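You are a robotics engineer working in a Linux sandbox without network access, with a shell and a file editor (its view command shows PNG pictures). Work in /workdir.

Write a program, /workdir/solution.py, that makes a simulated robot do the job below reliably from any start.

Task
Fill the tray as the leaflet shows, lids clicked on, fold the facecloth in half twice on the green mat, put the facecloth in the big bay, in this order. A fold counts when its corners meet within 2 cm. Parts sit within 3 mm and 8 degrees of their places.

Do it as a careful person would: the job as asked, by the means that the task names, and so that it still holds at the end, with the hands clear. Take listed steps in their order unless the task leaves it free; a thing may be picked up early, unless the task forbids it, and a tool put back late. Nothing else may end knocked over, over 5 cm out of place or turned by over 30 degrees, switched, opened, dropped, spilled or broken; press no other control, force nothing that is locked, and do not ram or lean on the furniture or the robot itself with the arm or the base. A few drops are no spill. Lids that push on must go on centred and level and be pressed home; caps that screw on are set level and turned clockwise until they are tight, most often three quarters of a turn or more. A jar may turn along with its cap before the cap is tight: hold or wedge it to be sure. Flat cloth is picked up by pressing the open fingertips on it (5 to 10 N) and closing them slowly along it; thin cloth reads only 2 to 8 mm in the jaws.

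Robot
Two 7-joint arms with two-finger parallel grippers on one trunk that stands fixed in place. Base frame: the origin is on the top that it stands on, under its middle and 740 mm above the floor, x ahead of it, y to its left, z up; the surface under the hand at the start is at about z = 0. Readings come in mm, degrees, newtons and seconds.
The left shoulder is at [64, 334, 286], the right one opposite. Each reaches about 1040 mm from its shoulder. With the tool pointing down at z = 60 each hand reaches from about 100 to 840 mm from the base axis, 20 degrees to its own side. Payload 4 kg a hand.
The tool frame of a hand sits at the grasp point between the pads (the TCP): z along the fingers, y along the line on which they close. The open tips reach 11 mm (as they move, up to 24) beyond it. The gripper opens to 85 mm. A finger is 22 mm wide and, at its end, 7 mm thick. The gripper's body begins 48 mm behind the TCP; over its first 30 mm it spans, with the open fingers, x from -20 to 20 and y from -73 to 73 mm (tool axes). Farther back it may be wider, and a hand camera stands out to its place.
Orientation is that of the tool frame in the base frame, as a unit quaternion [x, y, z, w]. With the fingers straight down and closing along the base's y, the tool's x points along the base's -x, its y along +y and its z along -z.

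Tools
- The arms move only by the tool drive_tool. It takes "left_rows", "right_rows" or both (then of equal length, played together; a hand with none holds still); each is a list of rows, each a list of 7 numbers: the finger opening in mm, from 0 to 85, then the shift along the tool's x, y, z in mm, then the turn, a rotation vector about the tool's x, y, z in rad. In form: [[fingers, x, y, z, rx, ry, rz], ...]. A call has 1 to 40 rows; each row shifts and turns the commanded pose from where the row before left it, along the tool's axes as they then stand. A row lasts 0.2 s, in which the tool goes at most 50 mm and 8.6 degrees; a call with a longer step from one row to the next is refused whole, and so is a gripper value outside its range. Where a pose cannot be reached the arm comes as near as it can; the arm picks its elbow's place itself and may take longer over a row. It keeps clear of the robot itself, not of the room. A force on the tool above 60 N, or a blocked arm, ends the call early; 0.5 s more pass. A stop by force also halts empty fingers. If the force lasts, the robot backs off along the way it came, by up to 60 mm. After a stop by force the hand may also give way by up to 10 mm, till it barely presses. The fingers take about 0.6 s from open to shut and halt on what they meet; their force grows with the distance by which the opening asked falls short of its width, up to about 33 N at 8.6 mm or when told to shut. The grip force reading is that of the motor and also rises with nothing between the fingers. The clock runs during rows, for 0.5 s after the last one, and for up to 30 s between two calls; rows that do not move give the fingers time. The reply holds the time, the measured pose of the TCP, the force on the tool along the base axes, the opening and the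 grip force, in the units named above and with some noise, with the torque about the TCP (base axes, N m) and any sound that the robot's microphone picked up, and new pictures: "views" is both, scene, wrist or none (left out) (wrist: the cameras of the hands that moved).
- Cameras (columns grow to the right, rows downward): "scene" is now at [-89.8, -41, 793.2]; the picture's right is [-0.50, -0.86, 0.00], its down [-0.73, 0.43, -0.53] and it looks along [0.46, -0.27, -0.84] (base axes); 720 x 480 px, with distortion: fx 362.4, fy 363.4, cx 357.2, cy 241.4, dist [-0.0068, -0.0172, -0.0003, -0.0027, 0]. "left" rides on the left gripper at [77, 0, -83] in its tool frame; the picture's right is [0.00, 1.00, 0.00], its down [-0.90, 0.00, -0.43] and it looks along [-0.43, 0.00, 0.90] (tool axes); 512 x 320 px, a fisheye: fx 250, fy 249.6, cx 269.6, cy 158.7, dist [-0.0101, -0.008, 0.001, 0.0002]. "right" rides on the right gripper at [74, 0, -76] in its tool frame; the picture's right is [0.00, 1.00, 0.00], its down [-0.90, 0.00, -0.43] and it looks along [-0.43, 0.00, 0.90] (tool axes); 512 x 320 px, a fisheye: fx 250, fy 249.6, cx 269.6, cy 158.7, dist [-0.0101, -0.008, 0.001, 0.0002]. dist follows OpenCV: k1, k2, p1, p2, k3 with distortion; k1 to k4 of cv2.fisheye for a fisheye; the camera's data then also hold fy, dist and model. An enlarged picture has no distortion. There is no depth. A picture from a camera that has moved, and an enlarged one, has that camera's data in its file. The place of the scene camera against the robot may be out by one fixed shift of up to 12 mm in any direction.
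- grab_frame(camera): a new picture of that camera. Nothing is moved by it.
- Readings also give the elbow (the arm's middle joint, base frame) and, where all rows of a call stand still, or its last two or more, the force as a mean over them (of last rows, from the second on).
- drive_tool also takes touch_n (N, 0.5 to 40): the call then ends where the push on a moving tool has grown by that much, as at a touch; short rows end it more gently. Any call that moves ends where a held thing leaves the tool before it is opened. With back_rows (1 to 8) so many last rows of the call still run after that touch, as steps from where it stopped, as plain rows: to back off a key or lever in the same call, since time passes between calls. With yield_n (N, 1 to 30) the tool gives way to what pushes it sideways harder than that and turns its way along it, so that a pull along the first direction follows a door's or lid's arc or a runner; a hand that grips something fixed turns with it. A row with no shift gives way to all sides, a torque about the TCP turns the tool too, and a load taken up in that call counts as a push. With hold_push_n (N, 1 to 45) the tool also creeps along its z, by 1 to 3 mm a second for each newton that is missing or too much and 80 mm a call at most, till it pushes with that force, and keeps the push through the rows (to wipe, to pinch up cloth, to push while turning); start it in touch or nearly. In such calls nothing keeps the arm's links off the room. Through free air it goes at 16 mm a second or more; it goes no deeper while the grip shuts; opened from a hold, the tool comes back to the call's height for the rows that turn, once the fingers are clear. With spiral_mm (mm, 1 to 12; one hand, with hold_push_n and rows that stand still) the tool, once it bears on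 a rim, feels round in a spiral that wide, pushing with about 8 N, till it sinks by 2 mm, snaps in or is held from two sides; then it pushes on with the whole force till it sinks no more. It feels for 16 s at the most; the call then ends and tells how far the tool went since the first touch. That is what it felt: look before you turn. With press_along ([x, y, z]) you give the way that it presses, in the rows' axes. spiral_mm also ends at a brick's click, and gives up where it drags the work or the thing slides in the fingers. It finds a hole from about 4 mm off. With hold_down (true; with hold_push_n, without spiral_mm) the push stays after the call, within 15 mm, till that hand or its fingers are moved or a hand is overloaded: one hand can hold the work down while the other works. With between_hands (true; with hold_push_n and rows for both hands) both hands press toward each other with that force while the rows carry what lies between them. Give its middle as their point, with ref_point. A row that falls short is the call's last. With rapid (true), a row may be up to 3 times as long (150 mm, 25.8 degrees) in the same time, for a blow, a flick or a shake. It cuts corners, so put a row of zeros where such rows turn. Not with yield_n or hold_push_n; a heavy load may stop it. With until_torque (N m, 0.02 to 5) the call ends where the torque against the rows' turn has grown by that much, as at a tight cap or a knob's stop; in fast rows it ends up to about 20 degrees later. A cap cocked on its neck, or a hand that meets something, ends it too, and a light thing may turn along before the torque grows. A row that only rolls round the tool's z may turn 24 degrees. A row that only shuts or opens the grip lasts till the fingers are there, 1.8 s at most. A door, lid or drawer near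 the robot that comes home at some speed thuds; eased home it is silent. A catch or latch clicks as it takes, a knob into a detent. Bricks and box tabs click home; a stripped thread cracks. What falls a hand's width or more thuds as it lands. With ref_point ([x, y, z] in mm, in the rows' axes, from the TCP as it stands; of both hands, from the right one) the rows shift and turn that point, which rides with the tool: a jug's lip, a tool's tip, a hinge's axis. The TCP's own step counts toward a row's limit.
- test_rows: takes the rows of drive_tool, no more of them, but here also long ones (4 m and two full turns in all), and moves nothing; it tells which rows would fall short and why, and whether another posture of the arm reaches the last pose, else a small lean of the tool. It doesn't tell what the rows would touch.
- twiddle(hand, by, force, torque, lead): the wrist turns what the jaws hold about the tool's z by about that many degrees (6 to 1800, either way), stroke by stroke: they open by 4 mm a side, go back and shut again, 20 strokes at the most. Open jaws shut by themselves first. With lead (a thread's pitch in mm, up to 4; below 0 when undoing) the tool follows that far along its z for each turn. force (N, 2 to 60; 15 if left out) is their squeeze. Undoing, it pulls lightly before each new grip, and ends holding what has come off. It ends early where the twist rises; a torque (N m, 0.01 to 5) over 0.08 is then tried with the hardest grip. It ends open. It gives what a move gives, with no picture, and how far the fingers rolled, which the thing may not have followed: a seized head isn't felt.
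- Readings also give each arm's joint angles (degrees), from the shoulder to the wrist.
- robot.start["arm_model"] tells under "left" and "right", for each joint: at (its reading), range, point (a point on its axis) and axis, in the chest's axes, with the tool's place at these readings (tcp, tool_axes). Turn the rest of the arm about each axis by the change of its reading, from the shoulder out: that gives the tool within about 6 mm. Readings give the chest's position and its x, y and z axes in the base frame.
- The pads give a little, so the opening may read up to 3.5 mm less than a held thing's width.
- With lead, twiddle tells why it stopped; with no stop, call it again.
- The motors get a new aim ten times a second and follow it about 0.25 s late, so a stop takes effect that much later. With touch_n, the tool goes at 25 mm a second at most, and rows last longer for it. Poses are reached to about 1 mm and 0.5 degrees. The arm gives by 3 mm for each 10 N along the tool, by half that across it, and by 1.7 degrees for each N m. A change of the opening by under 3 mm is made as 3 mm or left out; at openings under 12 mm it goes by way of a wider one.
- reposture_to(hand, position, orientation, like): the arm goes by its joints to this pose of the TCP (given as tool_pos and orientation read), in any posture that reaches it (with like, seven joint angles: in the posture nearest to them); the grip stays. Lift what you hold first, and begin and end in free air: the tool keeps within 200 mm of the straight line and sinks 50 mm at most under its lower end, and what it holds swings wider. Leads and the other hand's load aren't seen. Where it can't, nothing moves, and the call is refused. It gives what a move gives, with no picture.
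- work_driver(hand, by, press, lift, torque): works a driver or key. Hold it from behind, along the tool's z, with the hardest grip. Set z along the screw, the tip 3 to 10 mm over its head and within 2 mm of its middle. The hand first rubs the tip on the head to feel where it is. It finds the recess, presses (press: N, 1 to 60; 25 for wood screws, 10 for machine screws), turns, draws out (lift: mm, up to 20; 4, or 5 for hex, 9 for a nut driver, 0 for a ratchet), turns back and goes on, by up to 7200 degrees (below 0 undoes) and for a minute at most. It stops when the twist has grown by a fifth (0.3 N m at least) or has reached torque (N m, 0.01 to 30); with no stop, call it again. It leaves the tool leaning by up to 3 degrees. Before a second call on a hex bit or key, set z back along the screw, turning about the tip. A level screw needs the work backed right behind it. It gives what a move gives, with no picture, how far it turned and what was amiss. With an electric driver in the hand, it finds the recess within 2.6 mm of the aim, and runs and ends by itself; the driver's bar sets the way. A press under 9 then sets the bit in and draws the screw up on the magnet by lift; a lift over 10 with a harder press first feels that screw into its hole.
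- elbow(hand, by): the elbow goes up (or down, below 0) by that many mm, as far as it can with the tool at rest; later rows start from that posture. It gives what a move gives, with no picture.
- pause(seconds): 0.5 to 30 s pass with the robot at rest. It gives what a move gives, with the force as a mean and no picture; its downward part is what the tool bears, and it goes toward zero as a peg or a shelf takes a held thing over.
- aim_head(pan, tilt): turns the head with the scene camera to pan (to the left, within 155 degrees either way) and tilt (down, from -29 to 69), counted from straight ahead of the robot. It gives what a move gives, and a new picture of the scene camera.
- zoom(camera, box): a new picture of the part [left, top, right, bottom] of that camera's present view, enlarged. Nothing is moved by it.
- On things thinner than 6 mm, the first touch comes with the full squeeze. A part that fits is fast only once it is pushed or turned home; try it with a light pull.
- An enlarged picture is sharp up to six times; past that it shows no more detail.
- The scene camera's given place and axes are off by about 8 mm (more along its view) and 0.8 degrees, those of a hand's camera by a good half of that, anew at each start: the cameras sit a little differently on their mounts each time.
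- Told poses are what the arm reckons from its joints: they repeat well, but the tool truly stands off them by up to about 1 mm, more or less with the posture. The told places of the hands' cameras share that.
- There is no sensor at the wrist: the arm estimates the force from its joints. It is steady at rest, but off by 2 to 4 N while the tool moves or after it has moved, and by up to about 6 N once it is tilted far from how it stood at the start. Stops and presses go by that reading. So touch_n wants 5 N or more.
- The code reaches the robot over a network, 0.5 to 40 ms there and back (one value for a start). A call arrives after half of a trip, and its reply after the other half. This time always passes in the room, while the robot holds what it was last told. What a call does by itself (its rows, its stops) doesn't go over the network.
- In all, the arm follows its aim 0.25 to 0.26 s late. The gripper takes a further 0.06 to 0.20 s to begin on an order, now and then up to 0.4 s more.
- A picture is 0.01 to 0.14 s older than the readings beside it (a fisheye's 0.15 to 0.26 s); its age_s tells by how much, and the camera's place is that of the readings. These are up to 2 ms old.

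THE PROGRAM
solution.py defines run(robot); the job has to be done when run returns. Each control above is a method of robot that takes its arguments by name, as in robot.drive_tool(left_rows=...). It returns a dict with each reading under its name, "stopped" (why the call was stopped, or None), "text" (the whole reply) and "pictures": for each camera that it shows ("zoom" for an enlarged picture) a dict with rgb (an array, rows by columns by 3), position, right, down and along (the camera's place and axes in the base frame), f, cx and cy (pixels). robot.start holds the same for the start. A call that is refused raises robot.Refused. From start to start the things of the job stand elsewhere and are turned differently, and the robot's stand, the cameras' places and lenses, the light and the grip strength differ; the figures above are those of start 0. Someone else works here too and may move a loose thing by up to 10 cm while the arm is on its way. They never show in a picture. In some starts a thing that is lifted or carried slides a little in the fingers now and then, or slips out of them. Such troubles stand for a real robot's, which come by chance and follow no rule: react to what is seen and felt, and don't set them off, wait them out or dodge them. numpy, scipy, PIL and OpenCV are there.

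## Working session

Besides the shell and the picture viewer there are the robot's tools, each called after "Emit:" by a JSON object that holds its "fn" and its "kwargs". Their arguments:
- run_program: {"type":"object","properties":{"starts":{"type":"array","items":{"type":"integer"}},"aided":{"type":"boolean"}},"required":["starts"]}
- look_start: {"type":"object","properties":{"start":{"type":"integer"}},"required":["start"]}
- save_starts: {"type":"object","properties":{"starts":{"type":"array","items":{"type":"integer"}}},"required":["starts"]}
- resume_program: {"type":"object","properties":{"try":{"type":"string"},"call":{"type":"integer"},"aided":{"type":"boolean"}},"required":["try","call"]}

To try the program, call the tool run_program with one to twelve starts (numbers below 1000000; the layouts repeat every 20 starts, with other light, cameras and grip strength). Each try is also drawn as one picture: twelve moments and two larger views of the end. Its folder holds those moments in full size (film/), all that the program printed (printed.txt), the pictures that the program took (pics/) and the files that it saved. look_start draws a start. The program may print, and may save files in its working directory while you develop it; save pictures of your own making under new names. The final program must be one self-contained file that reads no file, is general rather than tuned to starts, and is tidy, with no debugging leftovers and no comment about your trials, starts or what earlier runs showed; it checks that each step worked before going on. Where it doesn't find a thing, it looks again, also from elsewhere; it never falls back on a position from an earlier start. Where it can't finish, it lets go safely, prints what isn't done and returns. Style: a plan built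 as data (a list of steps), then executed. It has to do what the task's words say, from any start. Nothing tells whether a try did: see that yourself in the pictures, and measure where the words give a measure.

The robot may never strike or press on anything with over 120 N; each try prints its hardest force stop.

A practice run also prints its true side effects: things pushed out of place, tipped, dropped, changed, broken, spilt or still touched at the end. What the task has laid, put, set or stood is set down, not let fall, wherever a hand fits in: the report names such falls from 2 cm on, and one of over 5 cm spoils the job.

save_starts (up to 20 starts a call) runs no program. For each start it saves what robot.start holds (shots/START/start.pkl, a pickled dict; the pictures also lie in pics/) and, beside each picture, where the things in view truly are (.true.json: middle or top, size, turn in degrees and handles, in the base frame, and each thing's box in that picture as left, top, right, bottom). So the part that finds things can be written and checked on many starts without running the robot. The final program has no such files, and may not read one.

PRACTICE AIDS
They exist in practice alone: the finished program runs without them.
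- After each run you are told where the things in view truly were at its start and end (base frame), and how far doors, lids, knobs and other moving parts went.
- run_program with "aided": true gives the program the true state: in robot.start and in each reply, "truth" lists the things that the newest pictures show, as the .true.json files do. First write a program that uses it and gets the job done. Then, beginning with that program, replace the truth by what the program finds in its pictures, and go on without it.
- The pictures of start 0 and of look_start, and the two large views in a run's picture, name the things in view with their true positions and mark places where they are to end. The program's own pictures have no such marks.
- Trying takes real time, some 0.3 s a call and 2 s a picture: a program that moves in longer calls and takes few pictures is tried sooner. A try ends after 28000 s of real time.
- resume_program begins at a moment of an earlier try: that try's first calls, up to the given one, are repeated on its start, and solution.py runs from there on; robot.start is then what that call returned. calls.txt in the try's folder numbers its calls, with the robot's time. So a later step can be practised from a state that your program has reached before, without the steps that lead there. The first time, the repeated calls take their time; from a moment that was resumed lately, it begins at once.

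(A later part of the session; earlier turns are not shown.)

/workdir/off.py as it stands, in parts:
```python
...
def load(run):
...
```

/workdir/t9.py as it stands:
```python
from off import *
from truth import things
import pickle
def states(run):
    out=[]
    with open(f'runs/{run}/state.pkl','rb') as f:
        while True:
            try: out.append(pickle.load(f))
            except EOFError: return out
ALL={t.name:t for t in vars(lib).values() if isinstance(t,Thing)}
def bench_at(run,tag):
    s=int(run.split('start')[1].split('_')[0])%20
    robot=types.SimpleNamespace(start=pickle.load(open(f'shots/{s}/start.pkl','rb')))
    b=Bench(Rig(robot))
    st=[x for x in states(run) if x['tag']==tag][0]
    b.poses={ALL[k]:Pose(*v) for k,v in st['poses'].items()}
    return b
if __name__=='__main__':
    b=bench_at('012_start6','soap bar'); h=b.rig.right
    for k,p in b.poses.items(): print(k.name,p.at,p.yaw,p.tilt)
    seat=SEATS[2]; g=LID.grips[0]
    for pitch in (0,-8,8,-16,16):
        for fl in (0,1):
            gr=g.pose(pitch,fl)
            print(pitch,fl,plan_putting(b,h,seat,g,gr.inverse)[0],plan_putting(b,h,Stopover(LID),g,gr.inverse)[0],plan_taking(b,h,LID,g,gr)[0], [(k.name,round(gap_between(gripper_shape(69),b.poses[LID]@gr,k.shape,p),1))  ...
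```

```bash
cd /workdir && cat src/g_cloth.py; cat dev/common.py dev/e6.py dev/e7.py build.py
```

```text
# ---------------------------------------------------------------- seeing the cloth

PINK = (0.26, -0.04)
CLOTH_SIDE = 300.0


@dataclass
class Tip:
    """A point that sticks out of the outline, the way inward, its likeness to a corner and its place on the outline."""
    at: np.ndarray
    inward: np.ndarray
    squareness: float
    mark: float


class Spread:
    """The cloth's outline as seen from above, in the mat's frame, on a map with a cell for each millimetre."""
    HALF = 450

    def __init__(self, bench, views, level=3.0):
        cells = np.stack(np.meshgrid(*[np.arange(-self.HALF, self.HALF)] * 2), -1)
        ground = bench.poses[MAT] @ np.insert(cells.astype(float), 2, level, -1)
        on_mat = np.all(np.abs(cells) < MAT.shape.size[:2] / 2 - 6, -1)
        pink, pale, shown = np.zeros((3, *on_mat.shape))
        for view in views:
            clear = open_pixels(view).copy()
            for shape, pose in (*view.other_hand, *((t.shape, bench.poses[t]) for t in (MAST, ARM_FOOT, LEAFLET))):
                clear &= ~silhouette(view, shape, pose, 2)
            red, yellow, light = np.moveaxis(tint_map(view), 2, 0)
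            layers = np.dstack([(red > PINK[0]) & (yellow < PINK[1] + 0.15 * red), (red > -0.1) & (light > -0.5), clear])
            seen = sample((layers & clear[..., None]).astype(np.float32), view.project(ground))
            pink, pale, shown = pink + seen[..., 0], pale + seen[..., 1], shown + seen[..., 2]
        pink = cv2.morphologyEx(np.uint8(pink > 0.55 * shown), cv2.MORPH_OPEN, disc(1))
        striped = (pale > 0.55 * shown) & on_mat & (cv2.dilate(pink, disc(14)) > 0)
        bridged = (cv2.morphologyEx(pink, cv2.MORPH_CLOSE, disc(16)) > 0) & ~on_mat
        mask = cv2.morphologyEx(np.uint8((pink > 0) | striped | bridged), cv2.MORPH_CLOSE, disc(3))
        outlines = cv2.findContours(mask, cv2.RETR_EXTERNAL, cv2.CHAIN_APPROX_NONE)[0]
        outline = max(outlines, key=cv2.contourArea, default=np.zeros((1, 1, 2), np.int32))
        self.area = cv2.contourArea(outline)
        self.outline = np.insert(outline[:, 0].astype(float) - self.HALF, 2, 0, -1)
        self.sure = cv2.erode(np.uint8(shown > 0.9), disc(5))[outline[:, 0, 1], outline[:, 0, 0]] > 0
        smooth = ndimage.gaussian_filter1d(self.outline, 3, axis=0, mode="wrap")
        self.marks = np.linalg.norm(smooth - np.roll(smooth, 1, 0), axis=1).cumsum()

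    def run_from(self, index, way, first=8, last=45):
        """The straight line through a stretch of the outline: a point, its direction and the stretch's waviness."""
        points = self.outline[(index + way * np.arange(first, last)) % len(self.outline)]
        _, sizes, directions = np.linalg.svd(points - points.mean(0), full_matrices=False)
        return points.mean(0), directions[0] * np.sign(directions[0] @ (points[-1] - points[0])), sizes[1] / 6

    def tips(self):
        before, after = (unit(np.roll(self.outline, k, 0) - self.outline) for k in (22, -22))
        sharp = (1 + np.sum(before * after, 1)) * (np.cross(before, after)[:, 2] > 0) * self.sure
        sharp = ndimage.gaussian_filter1d(sharp, 2, mode="wrap")
        found = []
        for index in np.flatnonzero((sharp == ndimage.maximum_filter1d(sharp, 35, mode="wrap")) & (sharp > 0.15)):
            (p, one, wavy), (q, two, other_wavy) = (self.run_from(index, way) for way in (-1, 1))
            angle, at = np.degrees(np.arccos(np.clip(one @ two, -1, 1))), self.outline[index]
            crossing = p + one * np.linalg.lstsq(np.column_stack([one, -two]), q - p, rcond=None)[0][0]
            flaws = [(angle - 88) / 20, max(wavy, other_wavy) / 2, norm(crossing - at) / 7]
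            found.append(Tip(crossing if flaws[2] < 1 else at, unit(before[index] + after[index]),
                             float(np.exp(-0.5 * np.sum(np.square(flaws)))), self.marks[index]))
        return found

    def hem(self):
        """The two corners, left first, of a whole edge that lies bare on the far side; or None."""
        best, pair = 0.2, None
        for first, second in itertools.permutations(self.tips, 2):
            span, length = second.at - first.at, (second.mark - first.mark) % self.marks[-1]
            square = min(first.inward @ toward(heading(span) - 45), second.inward @ toward(heading(span) - 135))
            if (abs(length - CLOTH_SIDE) < 40 and norm(span) > 0.85 * length and abs(heading(span)) < 55
                    and square > 0.82 and min(first.squareness, second.squareness) > best):
                best, pair = min(first.squareness, second.squareness), (first, second)
        return pair

    def tip_near(self, point):
        return min(self.tips, key=lambda tip: norm(tip.at - point) - 40 * tip.squareness, default=None)

    def box(self):
        """The rectangle round the outline: its pose, with x nearest the mat's, and its size."""
        (x, y), size, angle = cv2.minAreaRect(np.float32(self.outline[:, :2]))
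        return standing(x, y, 0, wrap(angle, 90)), np.array(size if abs(wrap(angle, 180)) < 45 else size[::-1])


def find_mat(bench):
    hand, tray = bench.rig.left, bench.poses[TRAY]
    views = []
    for point in ([-330, 70, 390], [-250, 20, 390], [-400, 120, 390]):
        views.append(bench.look_from(hand, tray @ point, tray.yaw + 90))
        ways = turned_ways(MAT, Pose(), tray.yaw - 45, tray.yaw + 45)
        if bench.spot(views, MAT, tray @ [-330, 0, 0], 150 * len(views), ways, 0.4):
            return
    raise StepFailed("the green mat was not found")


def watch_cloth(bench, hand, level=3.0):
    """Looks down on the mat."""
    mat = bench.poses[MAT]
    hand.fingers = 85.0
    point = [-20 if hand is bench.rig.left else 80, 75, 390]
    spread = Spread(bench, [bench.look_from(hand, mat @ point, mat.yaw + 90)], level)
    log('  see', show_spread(bench, spread))
    return spread


# ---------------------------------------------------------------- handling the cloth

PINCH = 48.0
TO_TIPS = Pose((0, 0, 24))


def fingertips(bench, hand):
    return bench.poses[MAT].inverse @ (hand.pose @ TO_TIPS.at)


def facing_of(bench, hand):
    return wrap(split_axes(hand.pose.axes)[0] - bench.poses[MAT].yaw)


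def arm_room(bench, hand, pose):
    """Above 0 where the arm reaches the pose and the hand is well clear of the right arm's foot."""
    room = hand.slack(pose) - 6
    for shape in (hand.wrist, gripper_shape(40)):
        if room > 0:
            room = min(room, gap_between(shape, pose, ARM_FOOT.shape, bench.poses[ARM_FOOT], 31) - 30)
    return room


def holding_pose(bench, hand, point, facing):
    """The most upright pose with the fingertips at this point of the mat's frame."""
    mat = bench.poses[MAT]
    ways = hand.outward(mat @ point) + 180, bench.rig.right.outward(mat @ point)
    poses = [Pose(mat @ point, hand_axes(mat.yaw + facing, lean, way)) @ TO_TIPS.inverse
             for lean in range(0, 53, 4) for way in ways]
    room = functools.partial(arm_room, bench, hand)
    return next((pose for pose in poses if room(pose) > 0), None) or max(poses, key=room)


def pinching_pose(bench, hand, point, way, opening):
    """The handiest pose with one fingertip at a point of the mat's frame and the other this way from it; or None."""
    mat = bench.poses[MAT]
    options = []
    for flip, lean in itertools.product((-90, 90), range(-32, 33, 4)):
        facing = mat.yaw + way + flip
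        pose = Pose(mat @ (point + toward(way) * opening / 2), hand_axes(facing, lean, facing)) @ TO_TIPS.inverse
        options.append((abs(lean) + 0.1 * abs(wrap(way + flip - 20)), pose))
    for _, pose in sorted(options, key=lambda option: option[0]):
        ends = [pose, pose.shifted(toward(mat.yaw + way) * opening / 2)]
        if all(arm_room(bench, hand, end) > 0 for end in ends) and (
                bench.hand_gap(hand, pose.raised(12), opening, [MAT], 6) > 5) and all(
                gap_between(shape, end, *other, 30) > 25
                for shape in (gripper_shape(40), hand.wrist) for end in ends for other in hand.other.bodies()):
            return pose
    return None


def pinch(bench, hand, point, ways, opening=PINCH):
    """Presses the open fingertips on the cloth and draws the one at `point` to the other; None if out of reach."""
    for way in ways:
        pose = pinching_pose(bench, hand, point, way, opening)
        if pose:
            break
    else:
        return None
    hand.fingers = opening
    hand.move(*plan_route(bench, hand, pose.raised(60), None), pose.raised(16))
    if norm(hand.pose.at - pose.raised(16).at) > 8:
        back_away(bench, hand)
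        return None
    hand.move(pose.raised(-6), speed=SLOW, touch_n=6)
    rows = round(opening / 4)
    step = toward(bench.poses[MAT].yaw + way) @ pose.axes * (opening - 4) / 2 / rows
    closing = [[width, *step, 0, 0, 0] for width in np.linspace(opening, 0, rows + 1)[1:]]
    hand.fingers = 0.0
    bench.rig.drive({hand: [[opening] + [0] * 6] * 2 + closing + [[0] * 7] * 2},
                    hold_push_n=7, press_along=(-UP @ pose.axes).tolist())
    log('  pinch', hand.side, point[:2], 'way %.0f face %.0f lean %.0f' % (way, facing_of(bench, hand), 180 - pose.tilt), 'z %.1f' % fingertips(bench, hand)[2], 'w', hand.width, cloth_truth(bench))
    if not holds_cloth(hand):
        let_go(hand)
    return holds_cloth(hand)


def holds_cloth(hand):
    return hand.fingers == 0 and hand.width > 1.2


def let_go(*hands):
    rig = hands[0].rig
    for hand in hands:
        hand.fingers = 72.0
    rig.drive({hand: [[width] + [0] * 6 for width in np.linspace(hand.width, 72, 7)[1:]] for hand in hands})
    rig.move({hand: [hand.pose.raised(20), (hand.pose @ Pose((0, 0, -50))).raised(20)] for hand in hands}, STEADY)


def back_away(bench, hand):
    """Draws a hand that the robot has halted near the other arm away from it."""
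    hand.shift(toward(hand.other.outward(hand.pose.at)) * 50 + UP * 40, speed=STEADY)


def park(bench, hand):
    point = (355, 0, 240) if hand is bench.rig.right else (-170, 230, 260)
    if norm(fingertips(bench, hand) - point) > 20:
        bench.travel(hand, holding_pose(bench, hand, point, 30), rest=0)


def lead(bench, ways, facings, speed=STEADY):
    """Leads the fingertips of hands that hold the cloth through points of the mat's frame."""
    paths = {hand: [holding_pose(bench, hand, point, facing) for point in ways[hand]]
             for hand, facing in zip(ways, facings)}
    bench.rig.move(paths, speed)
    log('  led', *[(h.width, int(norm(h.pose.at - paths[h][-1].at))) for h in ways], cloth_truth(bench))
    if not all(holds_cloth(hand) for hand in ways):
        raise Slipped


def side_by_side(rig, span, way):
    """The points for both hands to follow a way of (y, z) points across the mat, this far apart."""
    return {hand: [(20 + side * span / 2, y, z) for y, z in way] for hand, side in ((rig.left, -1), (rig.right, 1))}


def far_limit(bench):
    """How far across the mat the cloth may lie without touching the leaflet."""
    foot = bench.poses[MAT].inverse @ bench.poses[LEAFLET] @ LEAFLET.shape.cloud
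    return float(foot[np.abs(foot[:, 0]) < 190, 1].min(initial=220)) - 5


def draw_out(bench, hand):
    """Lifts the cloth with one hand and lays it out so that its lowest corner trails; returns the way that it points."""
    if hand is bench.rig.left:
        way = [(60, 90, 400), (225, 70, 425)], [(140, 85, 310), (-235, 215, 40)]
    else:
        way = [(60, 120, 400), (-150, 190, 420)], [(-80, 150, 300), (185, -30, 40)]
    lead(bench, {hand: [at_height(fingertips(bench, hand), 180), *way[0]]}, [20], FAST)
    lead(bench, {hand: way[1]}, [20], 170)
    return toward(heading(np.subtract(*way[1])))


def hang_between(bench, span, facings, height):
    """Lifts the cloth with both hands till it hangs free over the mat's far edge."""
    far = far_limit(bench)
    ways = side_by_side(bench.rig, span, [(far - 70, height + 20), (far, height)])
    lead(bench, {hand: [at_height(fingertips(bench, hand), 120), *way] for hand, way in ways.items()}, facings, 170)


def lay_out(bench):
    """Hangs the cloth between both hands and lays it toward the robot, so that its lowest corners trail."""
    hands = bench.rig.left, bench.rig.right
    line = fingertips(bench, hands[1]) - fingertips(bench, hands[0])
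    span, far = float(np.clip(norm(line) - 4, 170, 350)), far_limit(bench)
    facings = [np.clip(wrap(facing_of(bench, hand) - heading(line)), *limits)
               for hand, limits in zip(hands, ((-90, 90), (-60, 30)))]
    if span < 215:
        facings[0] = np.copysign(90, facings[0])
    log('  lay', span, facings)
    hang_between(bench, span, facings, 305)
    lead(bench, side_by_side(bench.rig, span, [(far - 55, 200), (far - 140, 110), (-60, 30)]), facings)
    return toward(90)


def pinch_tip(bench, hand, tips):
    """Pinches the first of these tips that the hand reaches; returns it if it then holds the cloth."""
    for tip in tips:
        side = np.copysign(1, wrap(heading(fingertips(bench, hand.other) - tip.at) - heading(tip.inward)))
        caught = pinch(bench, hand, tip.at + tip.inward * 17, heading(tip.inward) + side * np.array([42, -42, 20, -20, 0]))
        if caught is not None:
            return tip if caught else None
    return None


def open_hem(bench):
    """Works the cloth open, corner by corner, till one of its edges lies bare; returns that edge's corners."""
    rig, trust, trailing, misses = bench.rig, {}, toward(90), 0
    for _ in range(16):
        holder = next((hand for hand in (rig.left, rig.right) if holds_cloth(hand)), None)
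        hand = holder.other if holder else rig.left
        if not holder:
            park(bench, rig.right)
        spread = watch_cloth(bench, hand)
        if holder and (spread.hem() or misses > 1):
            let_go(holder)
            misses = 0
        elif spread.hem():
            return spread.hem()
        else:
            tips = sorted(spread.tips, key=lambda tip: -tip.at @ trailing - (60 if holder else 200) * tip.squareness)
            tip = pinch_tip(bench, hand, tips[misses // 2 % max(len(tips), 1):])
            misses = 0 if tip else misses + 1
            if tip:
                trust = {hand: (tip.squareness + 0.4 * bool(holder)) / max(1, hand.width / 5) ** 2,
                         hand.other: 0.7 * trust.get(hand.other, 0)}
                trailing = lay_out(bench) if holder else draw_out(bench, hand)
                if holder:
                    let_go(min(trust, key=trust.get))
    raise StepFailed("the facecloth could not be spread")


def put_cloth_down(bench):
    """After a slip: lays out what one hand still holds."""
    hands = sorted((bench.rig.left, bench.rig.right), key=holds_cloth)
    for hand in hands:
        if holds_cloth(hand):
            draw_out(bench, hand)
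        if hand.fingers == 0:
            let_go(hand)
        park(bench, hand)


def fold_hem_over(bench, corners):
    """Takes two corners, lays half of the cloth down and brings them onto the other two; tells whether it got there."""
    rig, hands, far = bench.rig, (bench.rig.left, bench.rig.right), far_limit(bench)
    for hand, corner, side in zip(hands, corners, (-1, 1)):
        way = heading(corner.inward) + side * 45
        if not pinch(bench, hand, corner.at + toward(way) * 10 + toward(way - side * 90) * 15, [way, way - side * 20]):
            if holds_cloth(hand.other):
                let_go(hand.other)
            return False
    span, flap = CLOTH_SIDE - 36, PINCH + 10
    drop = CLOTH_SIDE - flap
    hang_between(bench, span, (0, 0), drop + 15)
    lead(bench, side_by_side(rig, span, [(far - 80, drop - 50), (far - 175, 115), (far - 150, 85)]), (0, 0), CARRYING)
    ends = []
    for hand, side in zip(hands, (-1, 1)):
        expected = np.array([20 + side * CLOTH_SIDE / 2, far - 40, 0])
        spread = Spread(bench, [hand.look(bench.poses[MAT] @ (expected - [side * 25, 25, 0]), 120)])
        log('  half', show_spread(bench, spread))
        ends.append(spread.tip_near(expected))
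    if not all(ends) or abs(norm(ends[1].at - ends[0].at) - CLOTH_SIDE) > 16:
        lead(bench, side_by_side(rig, span, [(far - 190, 90), (-60, 30)]), (0, 0))
        let_go(*hands)
        return False
    hem = standing(*(ends[0].at + ends[1].at) / 2, heading(ends[1].at - ends[0].at))
    way = [(-flap - 15, 45), (-flap + 4, RELEASE)]
    lead(bench, {hand: hem @ [(side * span / 2, y, z) for y, z in way] for hand, side in zip(hands, (-1, 1))},
         [hem.yaw] * 2, CARRYING)
    log('  over', *[h.look(h.pose.at, 110).n for h in hands], hem.at, hem.yaw)
    let_go(*hands)
    return True


def lies_folded(spread, size):
    """Whether the outline is a full rectangle of about this size."""
    found = spread.box()[1]
    log('  box', spread.box()[0].at, spread.box()[0].yaw, found, spread.area / found.prod())
    return np.abs(found - size).max() < 25 and spread.area > 0.85 * found.prod()


def first_fold(bench):
    for _ in range(6):
        try:
            if fold_hem_over(bench, open_hem(bench)):
                park(bench, bench.rig.right)
                spread = watch_cloth(bench, bench.rig.left, 6)
                if lies_folded(spread, (CLOTH_SIDE, CLOTH_SIDE / 2)):
                    return spread
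        except Slipped:
            put_cloth_down(bench)
    raise StepFailed("the first fold did not come right")


def second_fold(bench, spread):
    hand = bench.rig.left
    box, (length, width) = spread.box()
    if not pinch(bench, hand, box @ [-length / 2 + 14, ACROSS, 0], [box.yaw], PINCH + 4):
        raise StepFailed("the end of the facecloth was not caught")
    facing, reach = facing_of(bench, hand), length / 2 - PINCH - 18
    lead(bench, {hand: box @ [(-0.75 * reach, ACROSS, 0.55 * reach), (0, ACROSS, reach), (20, ACROSS, 0.9 * reach)]}, [facing], CARRYING)
    expected = box @ [length / 2, width / 2, 0]
    before = spread.tip_near(expected)
    now = Spread(bench, [hand.look(bench.poses[MAT] @ (expected - [30, 30, 0]), 120)], 6)
    log('  half', before.at, show_spread(bench, now))
    now = now.tip_near(expected)
    if now and norm(now.at - before.at) < 40:
        box = box.shifted(now.at - before.at)
    lead(bench, {hand: box @ [(0.75 * reach, ACROSS, 0.6 * reach), (reach + 4, ACROSS, RELEASE + 8)]}, [facing], CARRYING)
    log('  over', hand.look(hand.pose.at, 130).n)
    let_go(hand)
    spread = watch_cloth(bench, hand, 12)
    lies_folded(spread, (CLOTH_SIDE / 2, CLOTH_SIDE / 2))
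    return spread


def stow_cloth(bench, spread):
    rig, hand = bench.rig, bench.rig.right
    box, (length, width) = spread.box()
    park(bench, rig.left)
    point, way = [((length / 2 - 16, 0, 0), 180), ((25, 45, 0), -90), ((length / 2 - 30, width / 2 - 30, 0), -135)][STOW]
    if not pinch(bench, hand, box @ point, [box.yaw + way], 60):
        raise StepFailed("the folded facecloth was not caught")
    bay = bench.poses[MAT].inverse @ bench.poses[TRAY] @ standing(0, 63, 8)
    facing, held = facing_of(bench, hand) - box.yaw + bay.yaw, box.inverse @ fingertips(bench, hand)
    lead(bench, {hand: [box @ (held + UP * 110), bay @ (held + [-50, 0, 110])]}, [facing], CARRYING)
    log('  hung', rig.left.look(hand.pose.at - UP * 60, 130).n, hand.look().n)
    lead(bench, {hand: bay @ (held + [(-20, 0, 60), (0, 0, 20), (0, 0, 6)])}, [facing], CARRYING)
    let_go(hand)
    log('  stowed', bench.look_from(hand, bench.poses[TRAY] @ [0, 100, 230], bench.poses[TRAY].yaw + 90).n, cloth_truth(bench))

# ---- dev only
import re,pickle,time,traceback
np.set_printoptions(precision=1,suppress=True,linewidth=200)
def log(*a):
    with open('log.txt','a') as f: print(re.sub(r'(?<=\S) +',' ',' '.join(str(round(x,2) if isinstance(x,float) else x) for x in a)).replace('[ ','[').replace(' ]',']'),file=f)
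def uv(u,v,z=0): return np.array([(u+v)*.70711,(v-u)*.70711,z])
def touv(p): p=np.asarray(p,float); return np.stack([(p[...,0]-p[...,1])*.70711,(p[...,0]+p[...,1])*.70711,p[...,2]],-1)
NCALL=[0]; CAP=[1e9]; T0=time.time()
_call=Rig.call
def _dcall(self,name,**a):
    NCALL[0]+=1
    if time.time()-T0>CAP[0]: raise TimeoutError
    r=_call(self,name,**a)
    if r['stopped'] and 'as much as was asked' not in r['stopped']: log('  STOP',NCALL[0],r['stopped'])
    for k in r:
        if k not in ('stopped','text','t','truth','pictures','chest position','chest axes','head pan, tilt') and not k.startswith(('left_','right_')) and 'joints allow' not in k and 'so far' not in k and 'stopped in' not in k and 'as much as was asked' not in str(r[k]) and name not in ('test_rows','zoom','grab_frame'): log('  #',NCALL[0],k,':',r[k])
    return r
Rig.call=_dcall
_look=Hand.look
def _dlook(self,*a,**k):
    v=_look(self,*a,**k); v.n=NCALL[0]
    with open('views.pkl','ab') as f:
        pickle.dump(dict(n=v.n,side=self.side,f=v.f,middle=v.middle,told_eye=v.told_eye,told_axes=v.told_axes,mount=v.mount.copy(),table_tint=v.table_tint.copy(),tool=(v.tool.at,v.tool.axes),opening=v.opening,other=[(h.pose.at,h.pose.axes,h.width,h.camera.at) for h in (self.rig.left,self.rig.right) if h is not self][0],truth=self.rig.readings.get('truth'),args=a,tag=TAG[0]),f)
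    return v
Hand.look=_dlook
TAG=['']
def truth(rig,n):
    for t in rig.readings.get('truth') or []:
        if t['name']==n: return t
def tcloth(rig,tag=''):
    t=truth(rig,'facecloth')
    if t: log('  cloth',tag,NCALL[0],rig.readings['t'],touv(t['own_corners']).round().astype(int).tolist(),t['lies_open'],t['top_z'],'w',rig.left.width,rig.right.width)
    return t and np.array(t['own_corners'])
import os
START=int(os.getcwd().split('start')[-1].split('_')[0]) if 'start' in os.getcwd() else -1
def off(a,b): return 'd%s r%s'%(a.at-b.at,np.degrees(Rotation.from_matrix(a.axes@b.axes.T).as_rotvec()))
def terr(rig,thing,pose):
    t=truth(rig,thing.name)
    if not t: return 'TRUE ?'
    return 'TRUE%s yaw %.0f tilt %s/%.0f'%(pose@thing.shape.middle-(t.get('centre') or t['top']),wrap(pose.yaw-t['yaw'],thing.period or 1e-3),t.get('tilt'),pose.tilt)
def save(bench,tag):
    r=bench.rig
    with open('state.pkl','ab') as f: pickle.dump(dict(tag=tag,n=NCALL[0],carriers={a.name:b.name for a,b in bench.carriers.items()},t=r.readings['t'],poses={k.name:(p.at,p.axes) for k,p in bench.poses.items()},hands=[(h.mount,h.table_tint,h.fingers) for h in (r.left,r.right)]),f)
def cloth_truth(bench):
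    t=truth(bench.rig,'facecloth')
    if not t: return 'n%d'%NCALL[0]
    c=bench.poses[MAT].inverse@np.array(t['own_corners']); D=np.linalg.norm(c-np.roll(c,-1,0),axis=1)
    g=' '.join('%s%d:%.0f'%(h.side[0],np.argmin(d),d.min()) for h in (bench.rig.left,bench.rig.right) if h.fingers==0 for d in [np.linalg.norm(c-fingertips(bench,h),axis=1)])
    return 'n%d T%s D%s open %s top %s %s'%(NCALL[0],str(c.round().astype(int).tolist()).replace(' ',''),D.round().astype(int),t['lies_open'],t['top_z'],g)
def show_spread(bench,s):
    return 'area %.2f '%(s.area/9e4)+' '.join('(%.0f,%.0f|%.1f)'%(*t.at[:2],t.squareness) for t in s.tips)+' '+cloth_truth(bench)

def begin(robot):
    """A bench for a fresh or a resumed try."""
    import base64,zlib,types
    if robot.start['t']<0.5:
        first=dict(robot.start); first['pictures']={k:{a:b for a,b in p.items() if a!='rgb'} for k,p in first['pictures'].items()}
        pickle.dump(first,open('first.pkl','wb')); return Bench(Rig(robot))
    first,states=pickle.loads(zlib.decompress(base64.b64decode(SAVED)))[START]
    pickle.dump(first,open('first.pkl','wb'))
    for p in first['pictures'].values(): p['rgb']=np.random.randint(0,255,(320,512,3)).astype(np.uint8)
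    rig=Rig(types.SimpleNamespace(start=first)); rig.robot=robot; rig.readings.update(robot.start); bench=Bench(rig)
    states=[s for s in states if s['t']<=robot.start['t']+.01]; st=states[-1]
    with open('state.pkl','ab') as f:
        for s in states: pickle.dump(s,f)
    ALL={t.name:t for t in globals().values() if isinstance(t,Thing)}
    bench.poses.update({ALL[k]:Pose(*v) for k,v in st['poses'].items()}); bench.carriers={ALL[a]:ALL[b] for a,b in st.get('carriers',{}).items()}
    for h,(m,t,f) in zip((rig.left,rig.right),st['hands']): h.mount[:]=m; h.table_tint[:]=t; h.fingers=0.0 if h.width<10 else min(h.width,85.0)
    log('RESUMED',st['tag'],st['t'],robot.start['t'],os.getcwd())
    return bench
def true_scene(bench):
    bench.poses[MAT]=standing(173,-251,0,-45); bench.poses[TRAY]=standing(400,-484,0,-45)
def run(robot):
    bench=Bench(Rig(robot)); h=bench.rig.right; bad=[]
    try:
        for f in (find_tray,find_leaflet,find_parts,post_watcher):
            TAG[0]=f.__name__; f(bench); log(f.__name__,bench.rig.readings['t'],time.time()-T0)
        save(bench,'found')
        for s in SEATS:
            TAG[0]=s.part.name
            if s.base in bad: continue
            try: put_in_place(bench,s)
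            except StepFailed as e: log('FAILED',e); bad.append(s.part)
            save(bench,s.part.name)
    except Exception: log(traceback.format_exc())
    log('END',bench.rig.readings['t'],time.time()-T0)
RELEASE=(10,18)[START%2]; ACROSS=(0,25)[START//2%2]; STOW=START%3
CAP[0]=2400
def run(robot):
    bench=begin(robot)
    def do(f,*a):
        TAG[0]=f.__name__; r=f(bench,*a); log(f.__name__,NCALL[0],bench.rig.readings['t'],time.time()-T0); save(bench,f.__name__); return r
    try:
        for f in (find_tray,find_leaflet,post_watcher): do(f)
        h=bench.rig.right; p=bench.poses[TRAY]@[30,0,264]; bench.travel(h,h.leaned(p,h.outward(p)))
        do(find_mat)
        do(stow_cloth,do(second_fold,do(first_fold)))
    except Exception: log(traceback.format_exc()[-400:])
    log('END',bench.rig.readings['t'],time.time()-T0)
import sys,glob,re,pickle,base64,zlib,os
src=''.join(open(f).read() for f in sorted(glob.glob('/workdir/src/*.py')))
open('/workdir/lib.py','w').write(src+'\ndef log(*a): print(*a)\n')
files=[a for a in sys.argv[1:] if a.endswith('.py')]; froms=[a for a in sys.argv[1:] if not a.endswith('.py')]
if files:
    saved={}
    for run in froms:   # runs that may be resumed
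        n=int(re.search(r'start(\d+)',run)[1]); d='/workdir/runs/'+run
        st=pickle.load(open(d+'/first.pkl' if os.path.exists(d+'/first.pkl') else f'/workdir/shots/{n}/start.pkl','rb'))
        st['pictures']={k:{a:b for a,b in p.items() if a!='rgb'} for k,p in st['pictures'].items()}
        states=[]
        with open(d+'/state.pkl','rb') as f:
            while f.peek(1): states.append(pickle.load(f))
        saved[n]=(st,states)
    src+='\nSAVED=%r\n'%base64.b64encode(zlib.compress(pickle.dumps(saved)))+open('/workdir/dev/common.py').read()+''.join(open(f).read() for f in files)
else:
    src=''.join(l for l in src.splitlines(True) if not re.match(r'\s*log\(',l))
open('/workdir/solution.py','w').write(src)
compile(src,'solution.py','exec')
```

View /workdir/start0/pics/000_scene.png

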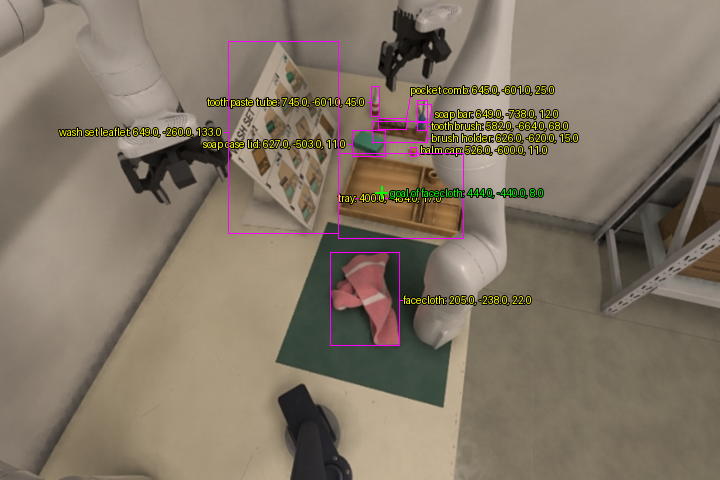

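```bash
cd /workdir && cat t15.py t16.py cl.py mock.py m1.py mont.py truth.py off.py; ls runs | tail -40; cat shots/0/pics/*scene.true.json | python3 -c "
import json,sys
d=json.load(sys.stdin)
for t in (d if isinstance(d,list) else d['things']):
    if 'cloth' in t['name'] or 'mat' in t['name'] or 'tray' in t['name']: print(t)"
```

```text
from t9 import *
def ortho(b,v,s=None,level=3,box=(-260,260,-130,260),truth=True):
    a=np.stack(np.meshgrid(np.arange(box[0],box[1]),np.arange(box[3],box[2],-1)),-1).astype(float)
    im=sample(v.rgb,v.project(b.poses[MAT]@np.insert(a,2,level,-1)))[:,:,::-1].copy()
    px=lambda p:np.int32(np.stack([p[...,0]-box[0],box[3]-p[...,1]],-1))
    if s:
        for p in px(s.outline[::4]): cv2.circle(im,p.tolist(),0,(255,255,0))
        for t in s.tips: cv2.line(im,px(t.at).tolist(),px(t.at-t.inward*15).tolist(),(0,255,255)); cv2.putText(im,'%.1f'%t.squareness,px(t.at-t.inward*25).tolist(),0,.45,(0,255,255))
    for t in (v.truth or []) if truth else []:
        if t['name']=='facecloth':
            for c in b.poses[MAT].inverse@np.array(t['own_corners']): cv2.circle(im,px(c).tolist(),5,(255,0,0),1)
    cv2.putText(im,str(v.n),(3,15),0,.5,(0,0,255),2)
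    return im
def cbench(run):
    b=bench_at(run,'find_leaflet'); b.poses[MAT]=standing(173,-251,0,-45); return b
if __name__=='__main__':
    ims=[]
    for arg in sys.argv[2:]:
        run,*ns=arg.split(':'); b=cbench(run)
        for v in load(run):
            if (str(v.n) in ns[0].split(',')) if ns else v.tag in('first_fold','second_fold','stow_cloth'): ims.append(ortho(b,v,Spread(b,[v])))
    mont(ims,'v/m.png',int(sys.argv[1]),min(520,1560//int(sys.argv[1])))
"""raw views: t16.py COLS W run:n,n"""
from t9 import *
ims=[]
for arg in sys.argv[3:]:
    run,ns=arg.split(':')
    for v in load(run):
        if str(v.n) in ns.split(','):
            im=v.rgb[:,:,::-1].copy(); cv2.putText(im,run.split('start')[1]+':'+str(v.n),(3,30),0,1,(0,255,255),2)
            for t in v.truth or []:
                if t['name']=='facecloth':
                    for c in v.project(np.array(t['own_corners'])): cv2.circle(im,np.int32(np.clip(c,-9999,9999)).tolist(),7,(255,0,0),2)
            ims.append(im)
mont(ims,'v/m.png',int(sys.argv[1]),int(sys.argv[2]))
"""very compact cloth log"""
import sys,re
for run in sys.argv[1:]:
    L=open(f'/workdir/runs/{run}/log.txt').read().split('\n'); out=[]
    i=max([k for k,l in enumerate(L) if l.startswith(('find_mat','RESUMED'))]+[0])
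    for l in L[i+1:]:
        l=l.strip(); n=re.search(r' n(\d+)',l); g=' '.join(re.findall(r'\b[lr]\d:\d+',l)); o=re.search(r'open 0?([\d.]+)',l)
        if l.startswith('see'): out.append(f"\n see{n[1]} {o and o[1]}")
        elif l.startswith('pinch'): out.append('P%s w%s %s'%(l.split()[1][0].upper(),re.search(r' w ([\d.]+)',l)[1],''.join(re.findall(r'\b%s(\d:\d+)'%l.split()[1][0],l))))
        elif l.startswith('led'):
            w=re.findall(r'\(([\d.]+), (\d+)\)',l); out.append('>'+''.join('LOST' if float(a)<1.3 else 'short'+b if int(b)>6 else '' for a,b in w))
        elif l.startswith('lay'): out.append('lay%.0f'%float(l.split()[1]))
        elif l.startswith('STOP'): out.append('' if 'left the tool' in l else l[:60])
        elif l.startswith('#'): out.append('' if 'left the tool' in l or 'so far' in l or 'stopped in' in l else 'guard' if 'other arm' in l else re.sub('hand out of reach, approached as far as the arm can :','',l)[:90])
        elif l.startswith(('half','over','hung')): out.append(l.split()[0])
        elif l.startswith(('box','first','second','stow','END')) or 'Error' in l or 'Failed' in l: out.append(l[:70])
    print('==',run,re.sub(r'\n see(\d+ \S+ [^\n]*)\n see',r'\n see\1 | see',' '.join(o for o in out if o)))
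"""kinematic mock robot for smoke tests; S = the built solution"""
import pickle,numpy as np,os,cv2,importlib.util
from scipy.spatial.transform import Rotation
os.makedirs('/tmp/mock_start2',exist_ok=True); os.chdir('/tmp/mock_start2')
for f in os.listdir('.'): os.remove(f)
spec=importlib.util.spec_from_file_location('S','/workdir/solution.py'); S=importlib.util.module_from_spec(spec); import sys; sys.modules['S']=S; spec.loader.exec_module(S)
class Robot:
    class Refused(Exception): pass
    def __init__(s,paint=None):
        s.start=pickle.load(open('/workdir/shots/2/start.pkl','rb')); s.r={k:v for k,v in s.start.items() if k.startswith(('left_','right_'))}; s.r.update(t=0,stopped=None); s.paint=paint; s.thick=3
    def pose(s,h): return S.Pose(s.r[h+'_tool_pos'],Rotation.from_quat(s.r[h+'_orientation']).as_matrix())
    def drive_tool(s,**a):
        for h in('left','right'):
            p=s.pose(h)
            for row in a.get(h+'_rows',[]):
                assert S.norm(row[1:4])<=50 and np.degrees(S.norm(row[4:]))<=8.6 and 0<=row[0]<=85,row
                p=p@S.Pose(row[1:4],S.turn(row[4:])); s.r[h+'_width']=max(row[0],s.thick)
            s.r[h+'_tool_pos']=p.at; s.r[h+'_orientation']=Rotation.from_matrix(p.axes).as_quat()
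        s.r['t']+=.2*len(a.get('left_rows') or a['right_rows'])+.5
        return dict(s.r)
    def pause(s,seconds): return dict(s.r)
    def zoom(s,camera,box):
        c=s.pose(camera)@getattr(s.rig,camera).camera; im=np.full((512,512,3),(50,85,70),np.uint8); f=200.
        for poly in s.paint():
            L=c.inverse@poly; cv2.fillPoly(im,[np.int32(L[:,:2]/L[:,2:]*f+256)],(210,110,115))
        return dict(s.r,pictures={'zoom':dict(rgb=im,f=f,cx=256,cy=256,position=c.at,right=c.axes[:,0],down=c.axes[:,1],along=c.axes[:,2])})
def bench_at(run,tag,paint):
    r=Robot(paint); b=S.Bench(S.Rig(r)); r.rig=b.rig; ALL={t.name:t for t in vars(S).values() if isinstance(t,S.Thing)}
    with open(f'/workdir/runs/{run}/state.pkl','rb') as f:
        while (st:=pickle.load(f))['tag']!=tag: pass
    b.poses.update({ALL[k]:S.Pose(*v) for k,v in st['poses'].items()}); return b
from mock import *
import time
M=S.standing(173,-251,0,-45)
def paint():
    t=S.TAG[0]; n=S.NCALL[0]
    if t=='first_fold': return [M@(S.rectangle(-100,50,0,140,3) if n<32 else S.rectangle(-130,170,-10,140,3))]
    return [M@S.rectangle(-130 if t=='second_fold' and b.rig.left.fingers==0 else 10,170,-10,140,3)]
b=bench_at('015_start18','park_right',paint); b.poses[S.MAT]=M
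r=()
for f in (S.first_fold,S.second_fold,S.stow_cloth): S.TAG[0]=f.__name__; r=(f(b,*r),); print(f.__name__,S.NCALL,b.rig.readings['t'],time.time()-S.T0)
b.rig.right.fingers=0; b.rig.right.stay(1); S.put_cloth_down(b)
import sys,cv2,numpy as np
def mont(files,out,cols=3,w=None,label=True):
    ims=[cv2.imread(f) if isinstance(f,str) else f for f in files]
    if w: ims=[cv2.resize(i,(w,int(i.shape[0]*w/i.shape[1])),interpolation=cv2.INTER_AREA) for i in ims]
    H=max(i.shape[0] for i in ims);W=max(i.shape[1] for i in ims)
    cols=min(cols,len(ims))
    rows=(len(ims)+cols-1)//cols
    M=np.zeros((rows*H,cols*W,3),np.uint8)
    for k,i in enumerate(ims):
        i=i.copy()
        if label and isinstance(files[k],str): cv2.putText(i,files[k].split('/')[-1][:-4],(3,14),0,0.5,(0,255,255),1)
        M[k//cols*H:k//cols*H+i.shape[0],k%cols*W:k%cols*W+i.shape[1]]=i
    cv2.imwrite(out,M)
if __name__=='__main__':
    import os
    if os.path.exists('/workdir/v/m.png'): os.remove('/workdir/v/m.png')
    mont(sys.argv[3:],'/workdir/v/m.png',int(sys.argv[1]),int(sys.argv[2]))
import json,glob
def things(s):
    T={}
    for f in glob.glob(f'/workdir/shots/{s}/pics/*.true.json'):
        for t in json.load(open(f))['things']: T[t['name']]=t
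    return T
import pickle,glob,json,sys,types,time
from lib import *
import lib
from mont import mont
np.set_printoptions(precision=2,suppress=True,linewidth=200)
def load(run):
    run=run if run.startswith('/') or run.startswith('runs') else 'runs/'+run
    files=sorted(glob.glob(run+'/pics/*_zoom.png'),key=lambda f:int(f.split('/')[-1].split('_')[0])); recs=[]
    with open(run+'/views.pkl','rb') as f:
        while True:
            try: recs.append(pickle.load(f))
            except EOFError: break
    files=files[-len(recs):] if len(files)>len(recs) else files
    TT={}; out=[]; mounts={'left':np.zeros(6),'right':np.zeros(6)}
    for r,fn in zip(recs,files):
        v=View.__new__(View); v.__dict__.update(r); v.file=fn
        v.rgb=cv2.imread(fn)[:,:,::-1].copy(); v.tool=Pose(*r['tool']); mounts[r['side']][:]=r['mount']; v.mount=mounts[r['side']]
        v.memo={}; o=r.get('other'); v.other_hand=[(gripper_shape(round(o[2])),Pose(*o[:2])),(wrist_shape(o[3]),Pose(*o[:2]))] if o else []
        if 'table_tint' not in r: v.table_tint=TT.setdefault(r['side'],usual_tint(cv2.imread(run+f'/pics/000_{r["side"]}.png')[:,:,::-1]))
        out.append(v)
    return out
def tpose(v,name,z=None):
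    for t in v.truth:
        if t['name']==name:
            c=t.get('centre',t.get('top')); return standing(c[0],c[1],t.get('foot_top_z',[0])[0],t['yaw'])
def draw(v,items,scale=1,sp=0.7):
    im=cv2.resize(v.rgb[:,:,::-1],None,fx=scale,fy=scale,interpolation=cv2.INTER_CUBIC).copy()
    for shape,pose in items:
        p,_=shape.outline(pose.inverse@v.eye,sp)
        for x,y in (v.project(pose@p)+.5)*scale-.5:
            if 0<=x<im.shape[1]-1 and 0<=y<im.shape[0]-1: im[int(round(y)),int(round(x))]=(255,0,255)
    return im
def uv(u,v,z=0): return np.array([(u+v)*.70711,(v-u)*.70711,z])
def touv(p): p=np.asarray(p,float); return np.stack([(p[...,0]-p[...,1])*.70711,(p[...,0]+p[...,1])*.70711,p[...,2]],-1)
import os
try: os.remove('/workdir/v/m.png')
except OSError: pass
006_start5
006_start8
006_start9
007_start2
008_start2
009_start5
010_start11
010_start2
010_start6
011_start2
012_start6
013_start10
013_start16
013_start2
013_start23
013_start45
013_start6
013_start67
013_start88
014_start1
014_start18
014_start2
014_start3
015_start1
015_start18
015_start2
015_start3
016_start18
017_start0
017_start1
017_start12
017_start15
017_start17
017_start18
017_start2
017_start3
017_start4
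017_start5
017_start7
017_start9
{'name': 'facecloth', 'centre': [205.0, -238.0, 22.0], 'corners': [[63.0, -239.0, 3.0], [259.0, -336.0, 9.0], [291.0, -222.0, 3.0], [198.0, -157.0, 23.0]], 'top_z': 60.0, 'own_corners': [[247.0, -168.0, 12.0], [242.0, -257.0, 2.0], [291.0, -222.0, 3.0], [63.0, -239.0, 3.0]], 'lies_open': 0.24, 'box': [330, 252, 399, 345]}
{'name': 'green mat', 'top': [173.0, -251.0, 0.0], 'size': [380.0, 360.0], 'yaw': -45.0}
{'name': 'tray', 'centre': [400.0, -484.0, 17.0], 'size': [210.0, 330.0, 34.0], 'yaw': -45.0, 'tilt': 0, 'foot_top_z': [0.0, 34.0], 'box': [338, 153, 463, 238]}
```

```bash
cd /workdir && python3 cl.py 017_start3 017_start17 017_start2 017_start9 | cut -c1-220; python3 t15.py 4 017_start3 
```

```text
== 017_start3 
 see28 .23 PL w8.4 0:23 > >  | see35 .41 PR w4.8 2:19 lay255 > > STOP 43 stopped in row 3 (left hand): the arm was blocked (a guard # 43 the right upper arm leant on something, up to 6 N : 
 see44 .49 guard  | see48 .49 PL w9.1 1:16 lay179 > > 
 see57 .4 guard PR w7.2 2:25 lay184 > >  | see68 .43 guard PR w3.1 2:13 lay205 > > 
 see79 .52 PL w6.5 0:18 lay298 > >  | see88 .33 PL w7.9 1:15 lay175 > > guard 
 see97 .3 PL w7.7 0:21 lay251 > >  | see106 .21 PR w7.7 2:67 lay321 > > 
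 see115 .34 PR w2.9 2:34 lay173 > >  | see124 .43 PL w6.5 3:20 lay179 > > 
 see133 .69 guard PR w10.1 2:60 lay180 > > if time.time()-T0>CAP[0]: raise TimeoutError TimeoutError END 409.9 2410.24
== 017_start17 
 see28 .23 PL w12.0 0:25 > >  | see35 .41 
 see40 .45 PL w4.0 2:38 >short7 >  | see47 .4 PR w8.8 0:24 lay253 > > 
 see56 .39 PR w7.2 3:43 lay225 > > STOP 64 stopped in row 3 (left hand): the arm was blocked (a guard  | see65 .35 guard 
 see67 .35 guard  | see71 .35 
 see76 .36 PL w4.4 0:76 > >  | see83 .34 PR w4.4 2:20 lay244 > > guard 
 see92 .48 guard  | see96 .48 PL w4.4 1:20 lay176 > > 
 see105 .74 PR w4.0 0:17 lay201 guard >short323short275 >  | see114 .43 PL w8.8 3:32 lay170 >short13short16 STOP 120 stopped in row 19 (right hand): the arm was blocked # 120 the right upper arm leant on something, up to
 see124 .37 guard PL w8.8 1:70 lay178 > >  | see135 .26 PL w7.2 2:4 lay170 > > raise StepFailed("the facecloth could not be spread") <run_path>.StepFailed: the facecloth could not be spread END 389.6 2341.23
== 017_start2 
 see27 .24 PL w9.7 2:24 > >  | see34 .19 
 see36 .19  | see38 .19 
 see43 .21 PL w3.3 3:36 > >  | see50 .67 PR w9.2 1:22 lay279 > > 
 see59 .4 PL w4.0 0:17 lay173 > >  | see68 .66 
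 see73 .7 PL w7.7 3:11 PR w7.3 2:11 > > half half > over  | see91 .48 box [18.1 91.8 0.] 2.48 [306.1 144.6] 0.94 first_fold 91 237.4 792.44 PL w8.4 3:34 > half > over 
 see102 .34 box [45.9 107. 0.] -7.91 [268.2 152.6] 0.71 second_fold 102 260.0 897.15 PR w0.0 3:27 raise StepFailed("the folded facecloth was not caught") <run_path>.StepFailed: the folded facecloth was not caught END 278
== 017_start9 
 see27 .22 PL w12.2 0:20 > >  | see34 .44 PR w10.8 2:19 lay246 > > STOP 42 stopped in row 3 (left hand): the arm was blocked (a guard # 42 the right upper arm leant on something, up to 8 N : 
 see43 .45 guard PL w11.9 0:48 lay290 # 49 left  row 11 (row 11: the arm would meet the robot's body; short by 8.0 mm and 6.0 de # 50 left  row 1 (row 1: the arm would meet the robot's body; short by 6.0 mm and 7.0 degr 
 see65 .27 PL w8.8 2:23 lay170 > >  | see74 .2 PR w6.6 0:29 lay170 > > 
 see83 .3 PL w6.6 1:44 lay170 > >  | see92 .64 PR w5.9 3:20 lay236 > > 
 see101 .42 PL w11.5 2:22 lay170 > >  | see110 .72 
 see115 .73 PL w6.3 1:20 PR w5.9 0:18 > > half half > over  | see133 .47 box [13.8 113.2 0.] -1.25 [310.4 139.1] 0.95 first_fold 133 375.4 2182.1 PL w10.5 1:41 > half > over 
 see144 .24 box [102.5 114.5 0.] 0.0 [171. 143.] 0.87 second_fold 144 397.4 2336.37 PR w15.7 0:21 if time.time()-T0>CAP[0]: raise TimeoutError TimeoutError END 409.5 2412.57
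```

View /workdir/v/m.png

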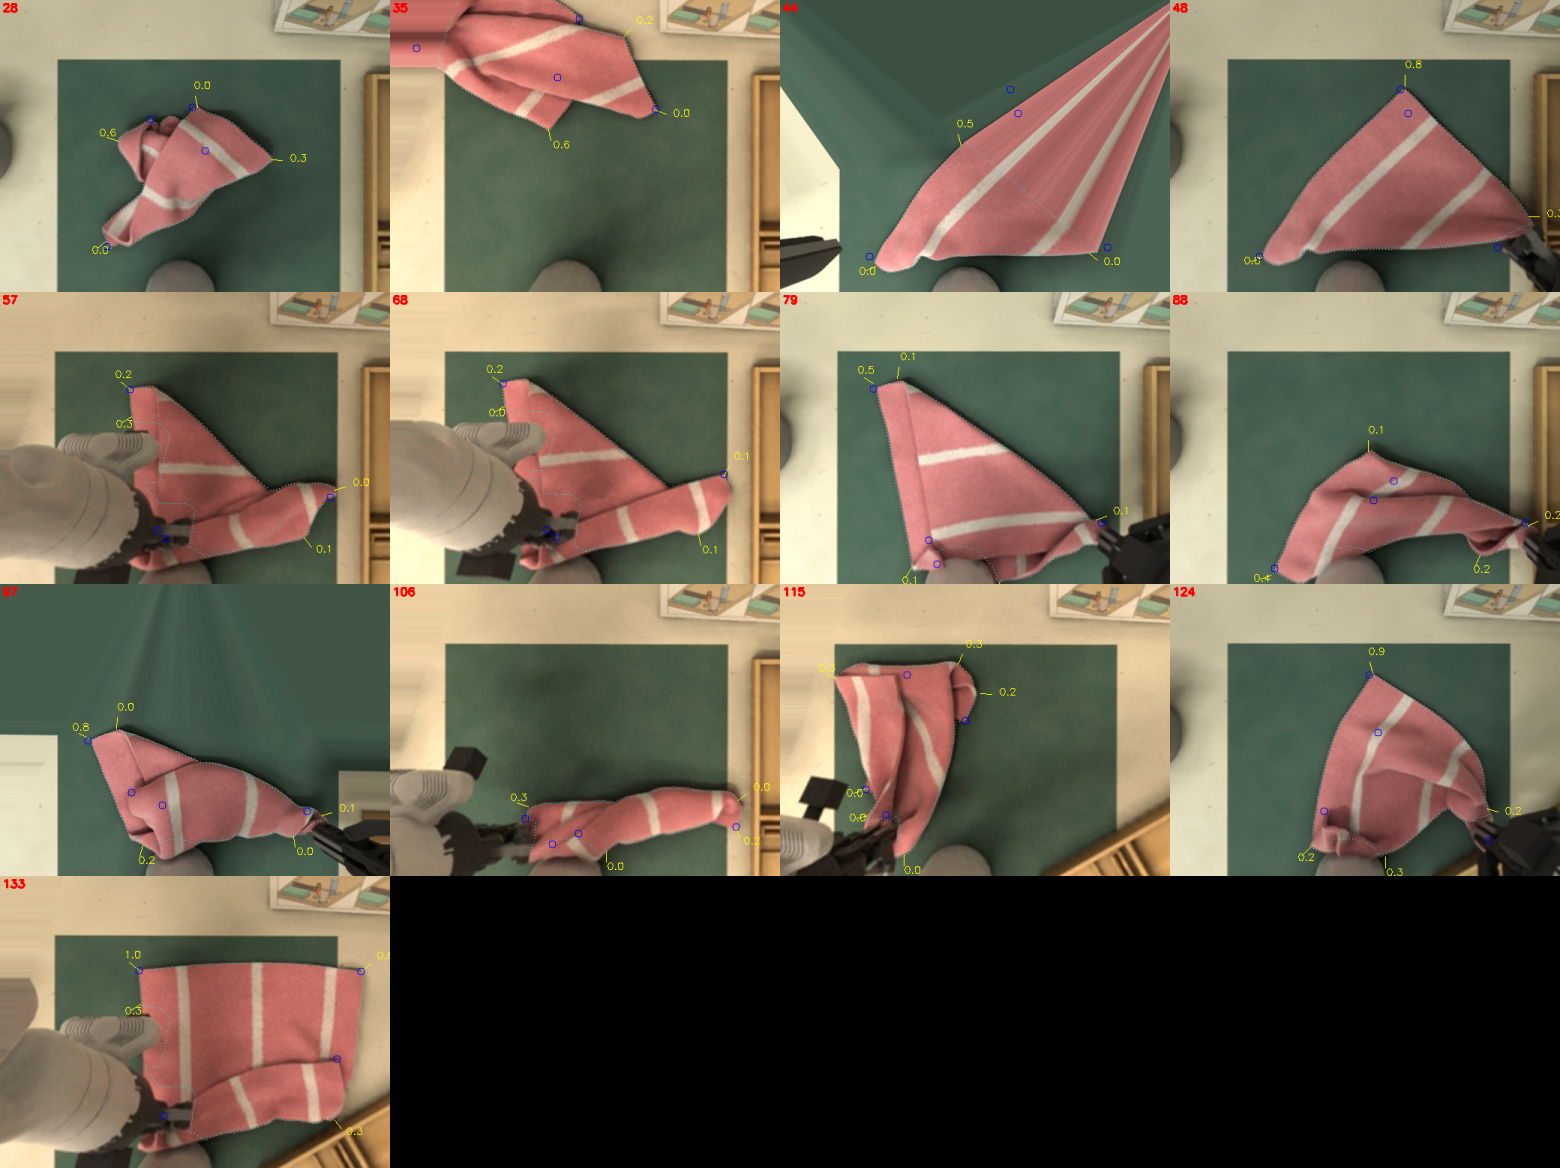

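```bash
cd /workdir && grep -n -A6 "n106" runs/017_start3/log.txt | cut -c1-260; sed -n 106,116p runs/017_start3/calls.txt | cut -c1-200; ls runs/017_start3 runs/017_start3/film; python3 -c "import mujoco" ; pip list 2>/dev/null | head -30
```

```text
115:  see area 0.18 (-112,-38|0.4) (159,-5|0.0) (164,-81|0.1) (-8,-99|0.0) n106 T[[-115,-54,9],[-44,-75,27],[166,-66,10],[-79,-89,37]] D[76 211 248 57] open 0.21 top 57.0 l0:22
116-  # 107 stops so far : 1
117-  # 108 stops so far : 1
118-  # 109 stops so far : 1
119-  pinch right [170.5 -17.6] way -6 face 85 lean 8 z 9.9 w 7.7 n109 T[[-115,-55,9],[-44,-75,27],[165,-66,8],[-79,-89,37]] D[76 210 247 56] open 0.21 top 57.0 l0:22 r2:67
120-  lay 321.39 [np.float64(83.06631238794506), np.float64(30.0)]
121-  # 110 stops so far : 1
106 301.5 s zoom
107 305.4 s drive_tool
108 306.8 s drive_tool
109 310.5 s drive_tool
110 315.5 s drive_tool
111 320.0 s drive_tool
112 322.9 s drive_tool
113 324.7 s drive_tool
114 328.3 s drive_tool
115 328.3 s zoom
116 333.5 s drive_tool
runs/017_start3:
calls.txt
film
film.png
first.pkl
log.txt
pics
printed.txt
solution.py
state.pkl
views.pkl

runs/017_start3/film:
00_0s.png
01_24s.png
02_58s.png
03_84s.png
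04_111s.png
05_138s.png
06_179s.png
07_214s.png
08_254s.png
09_301s.png
10_359s.png
11_410s.png
```

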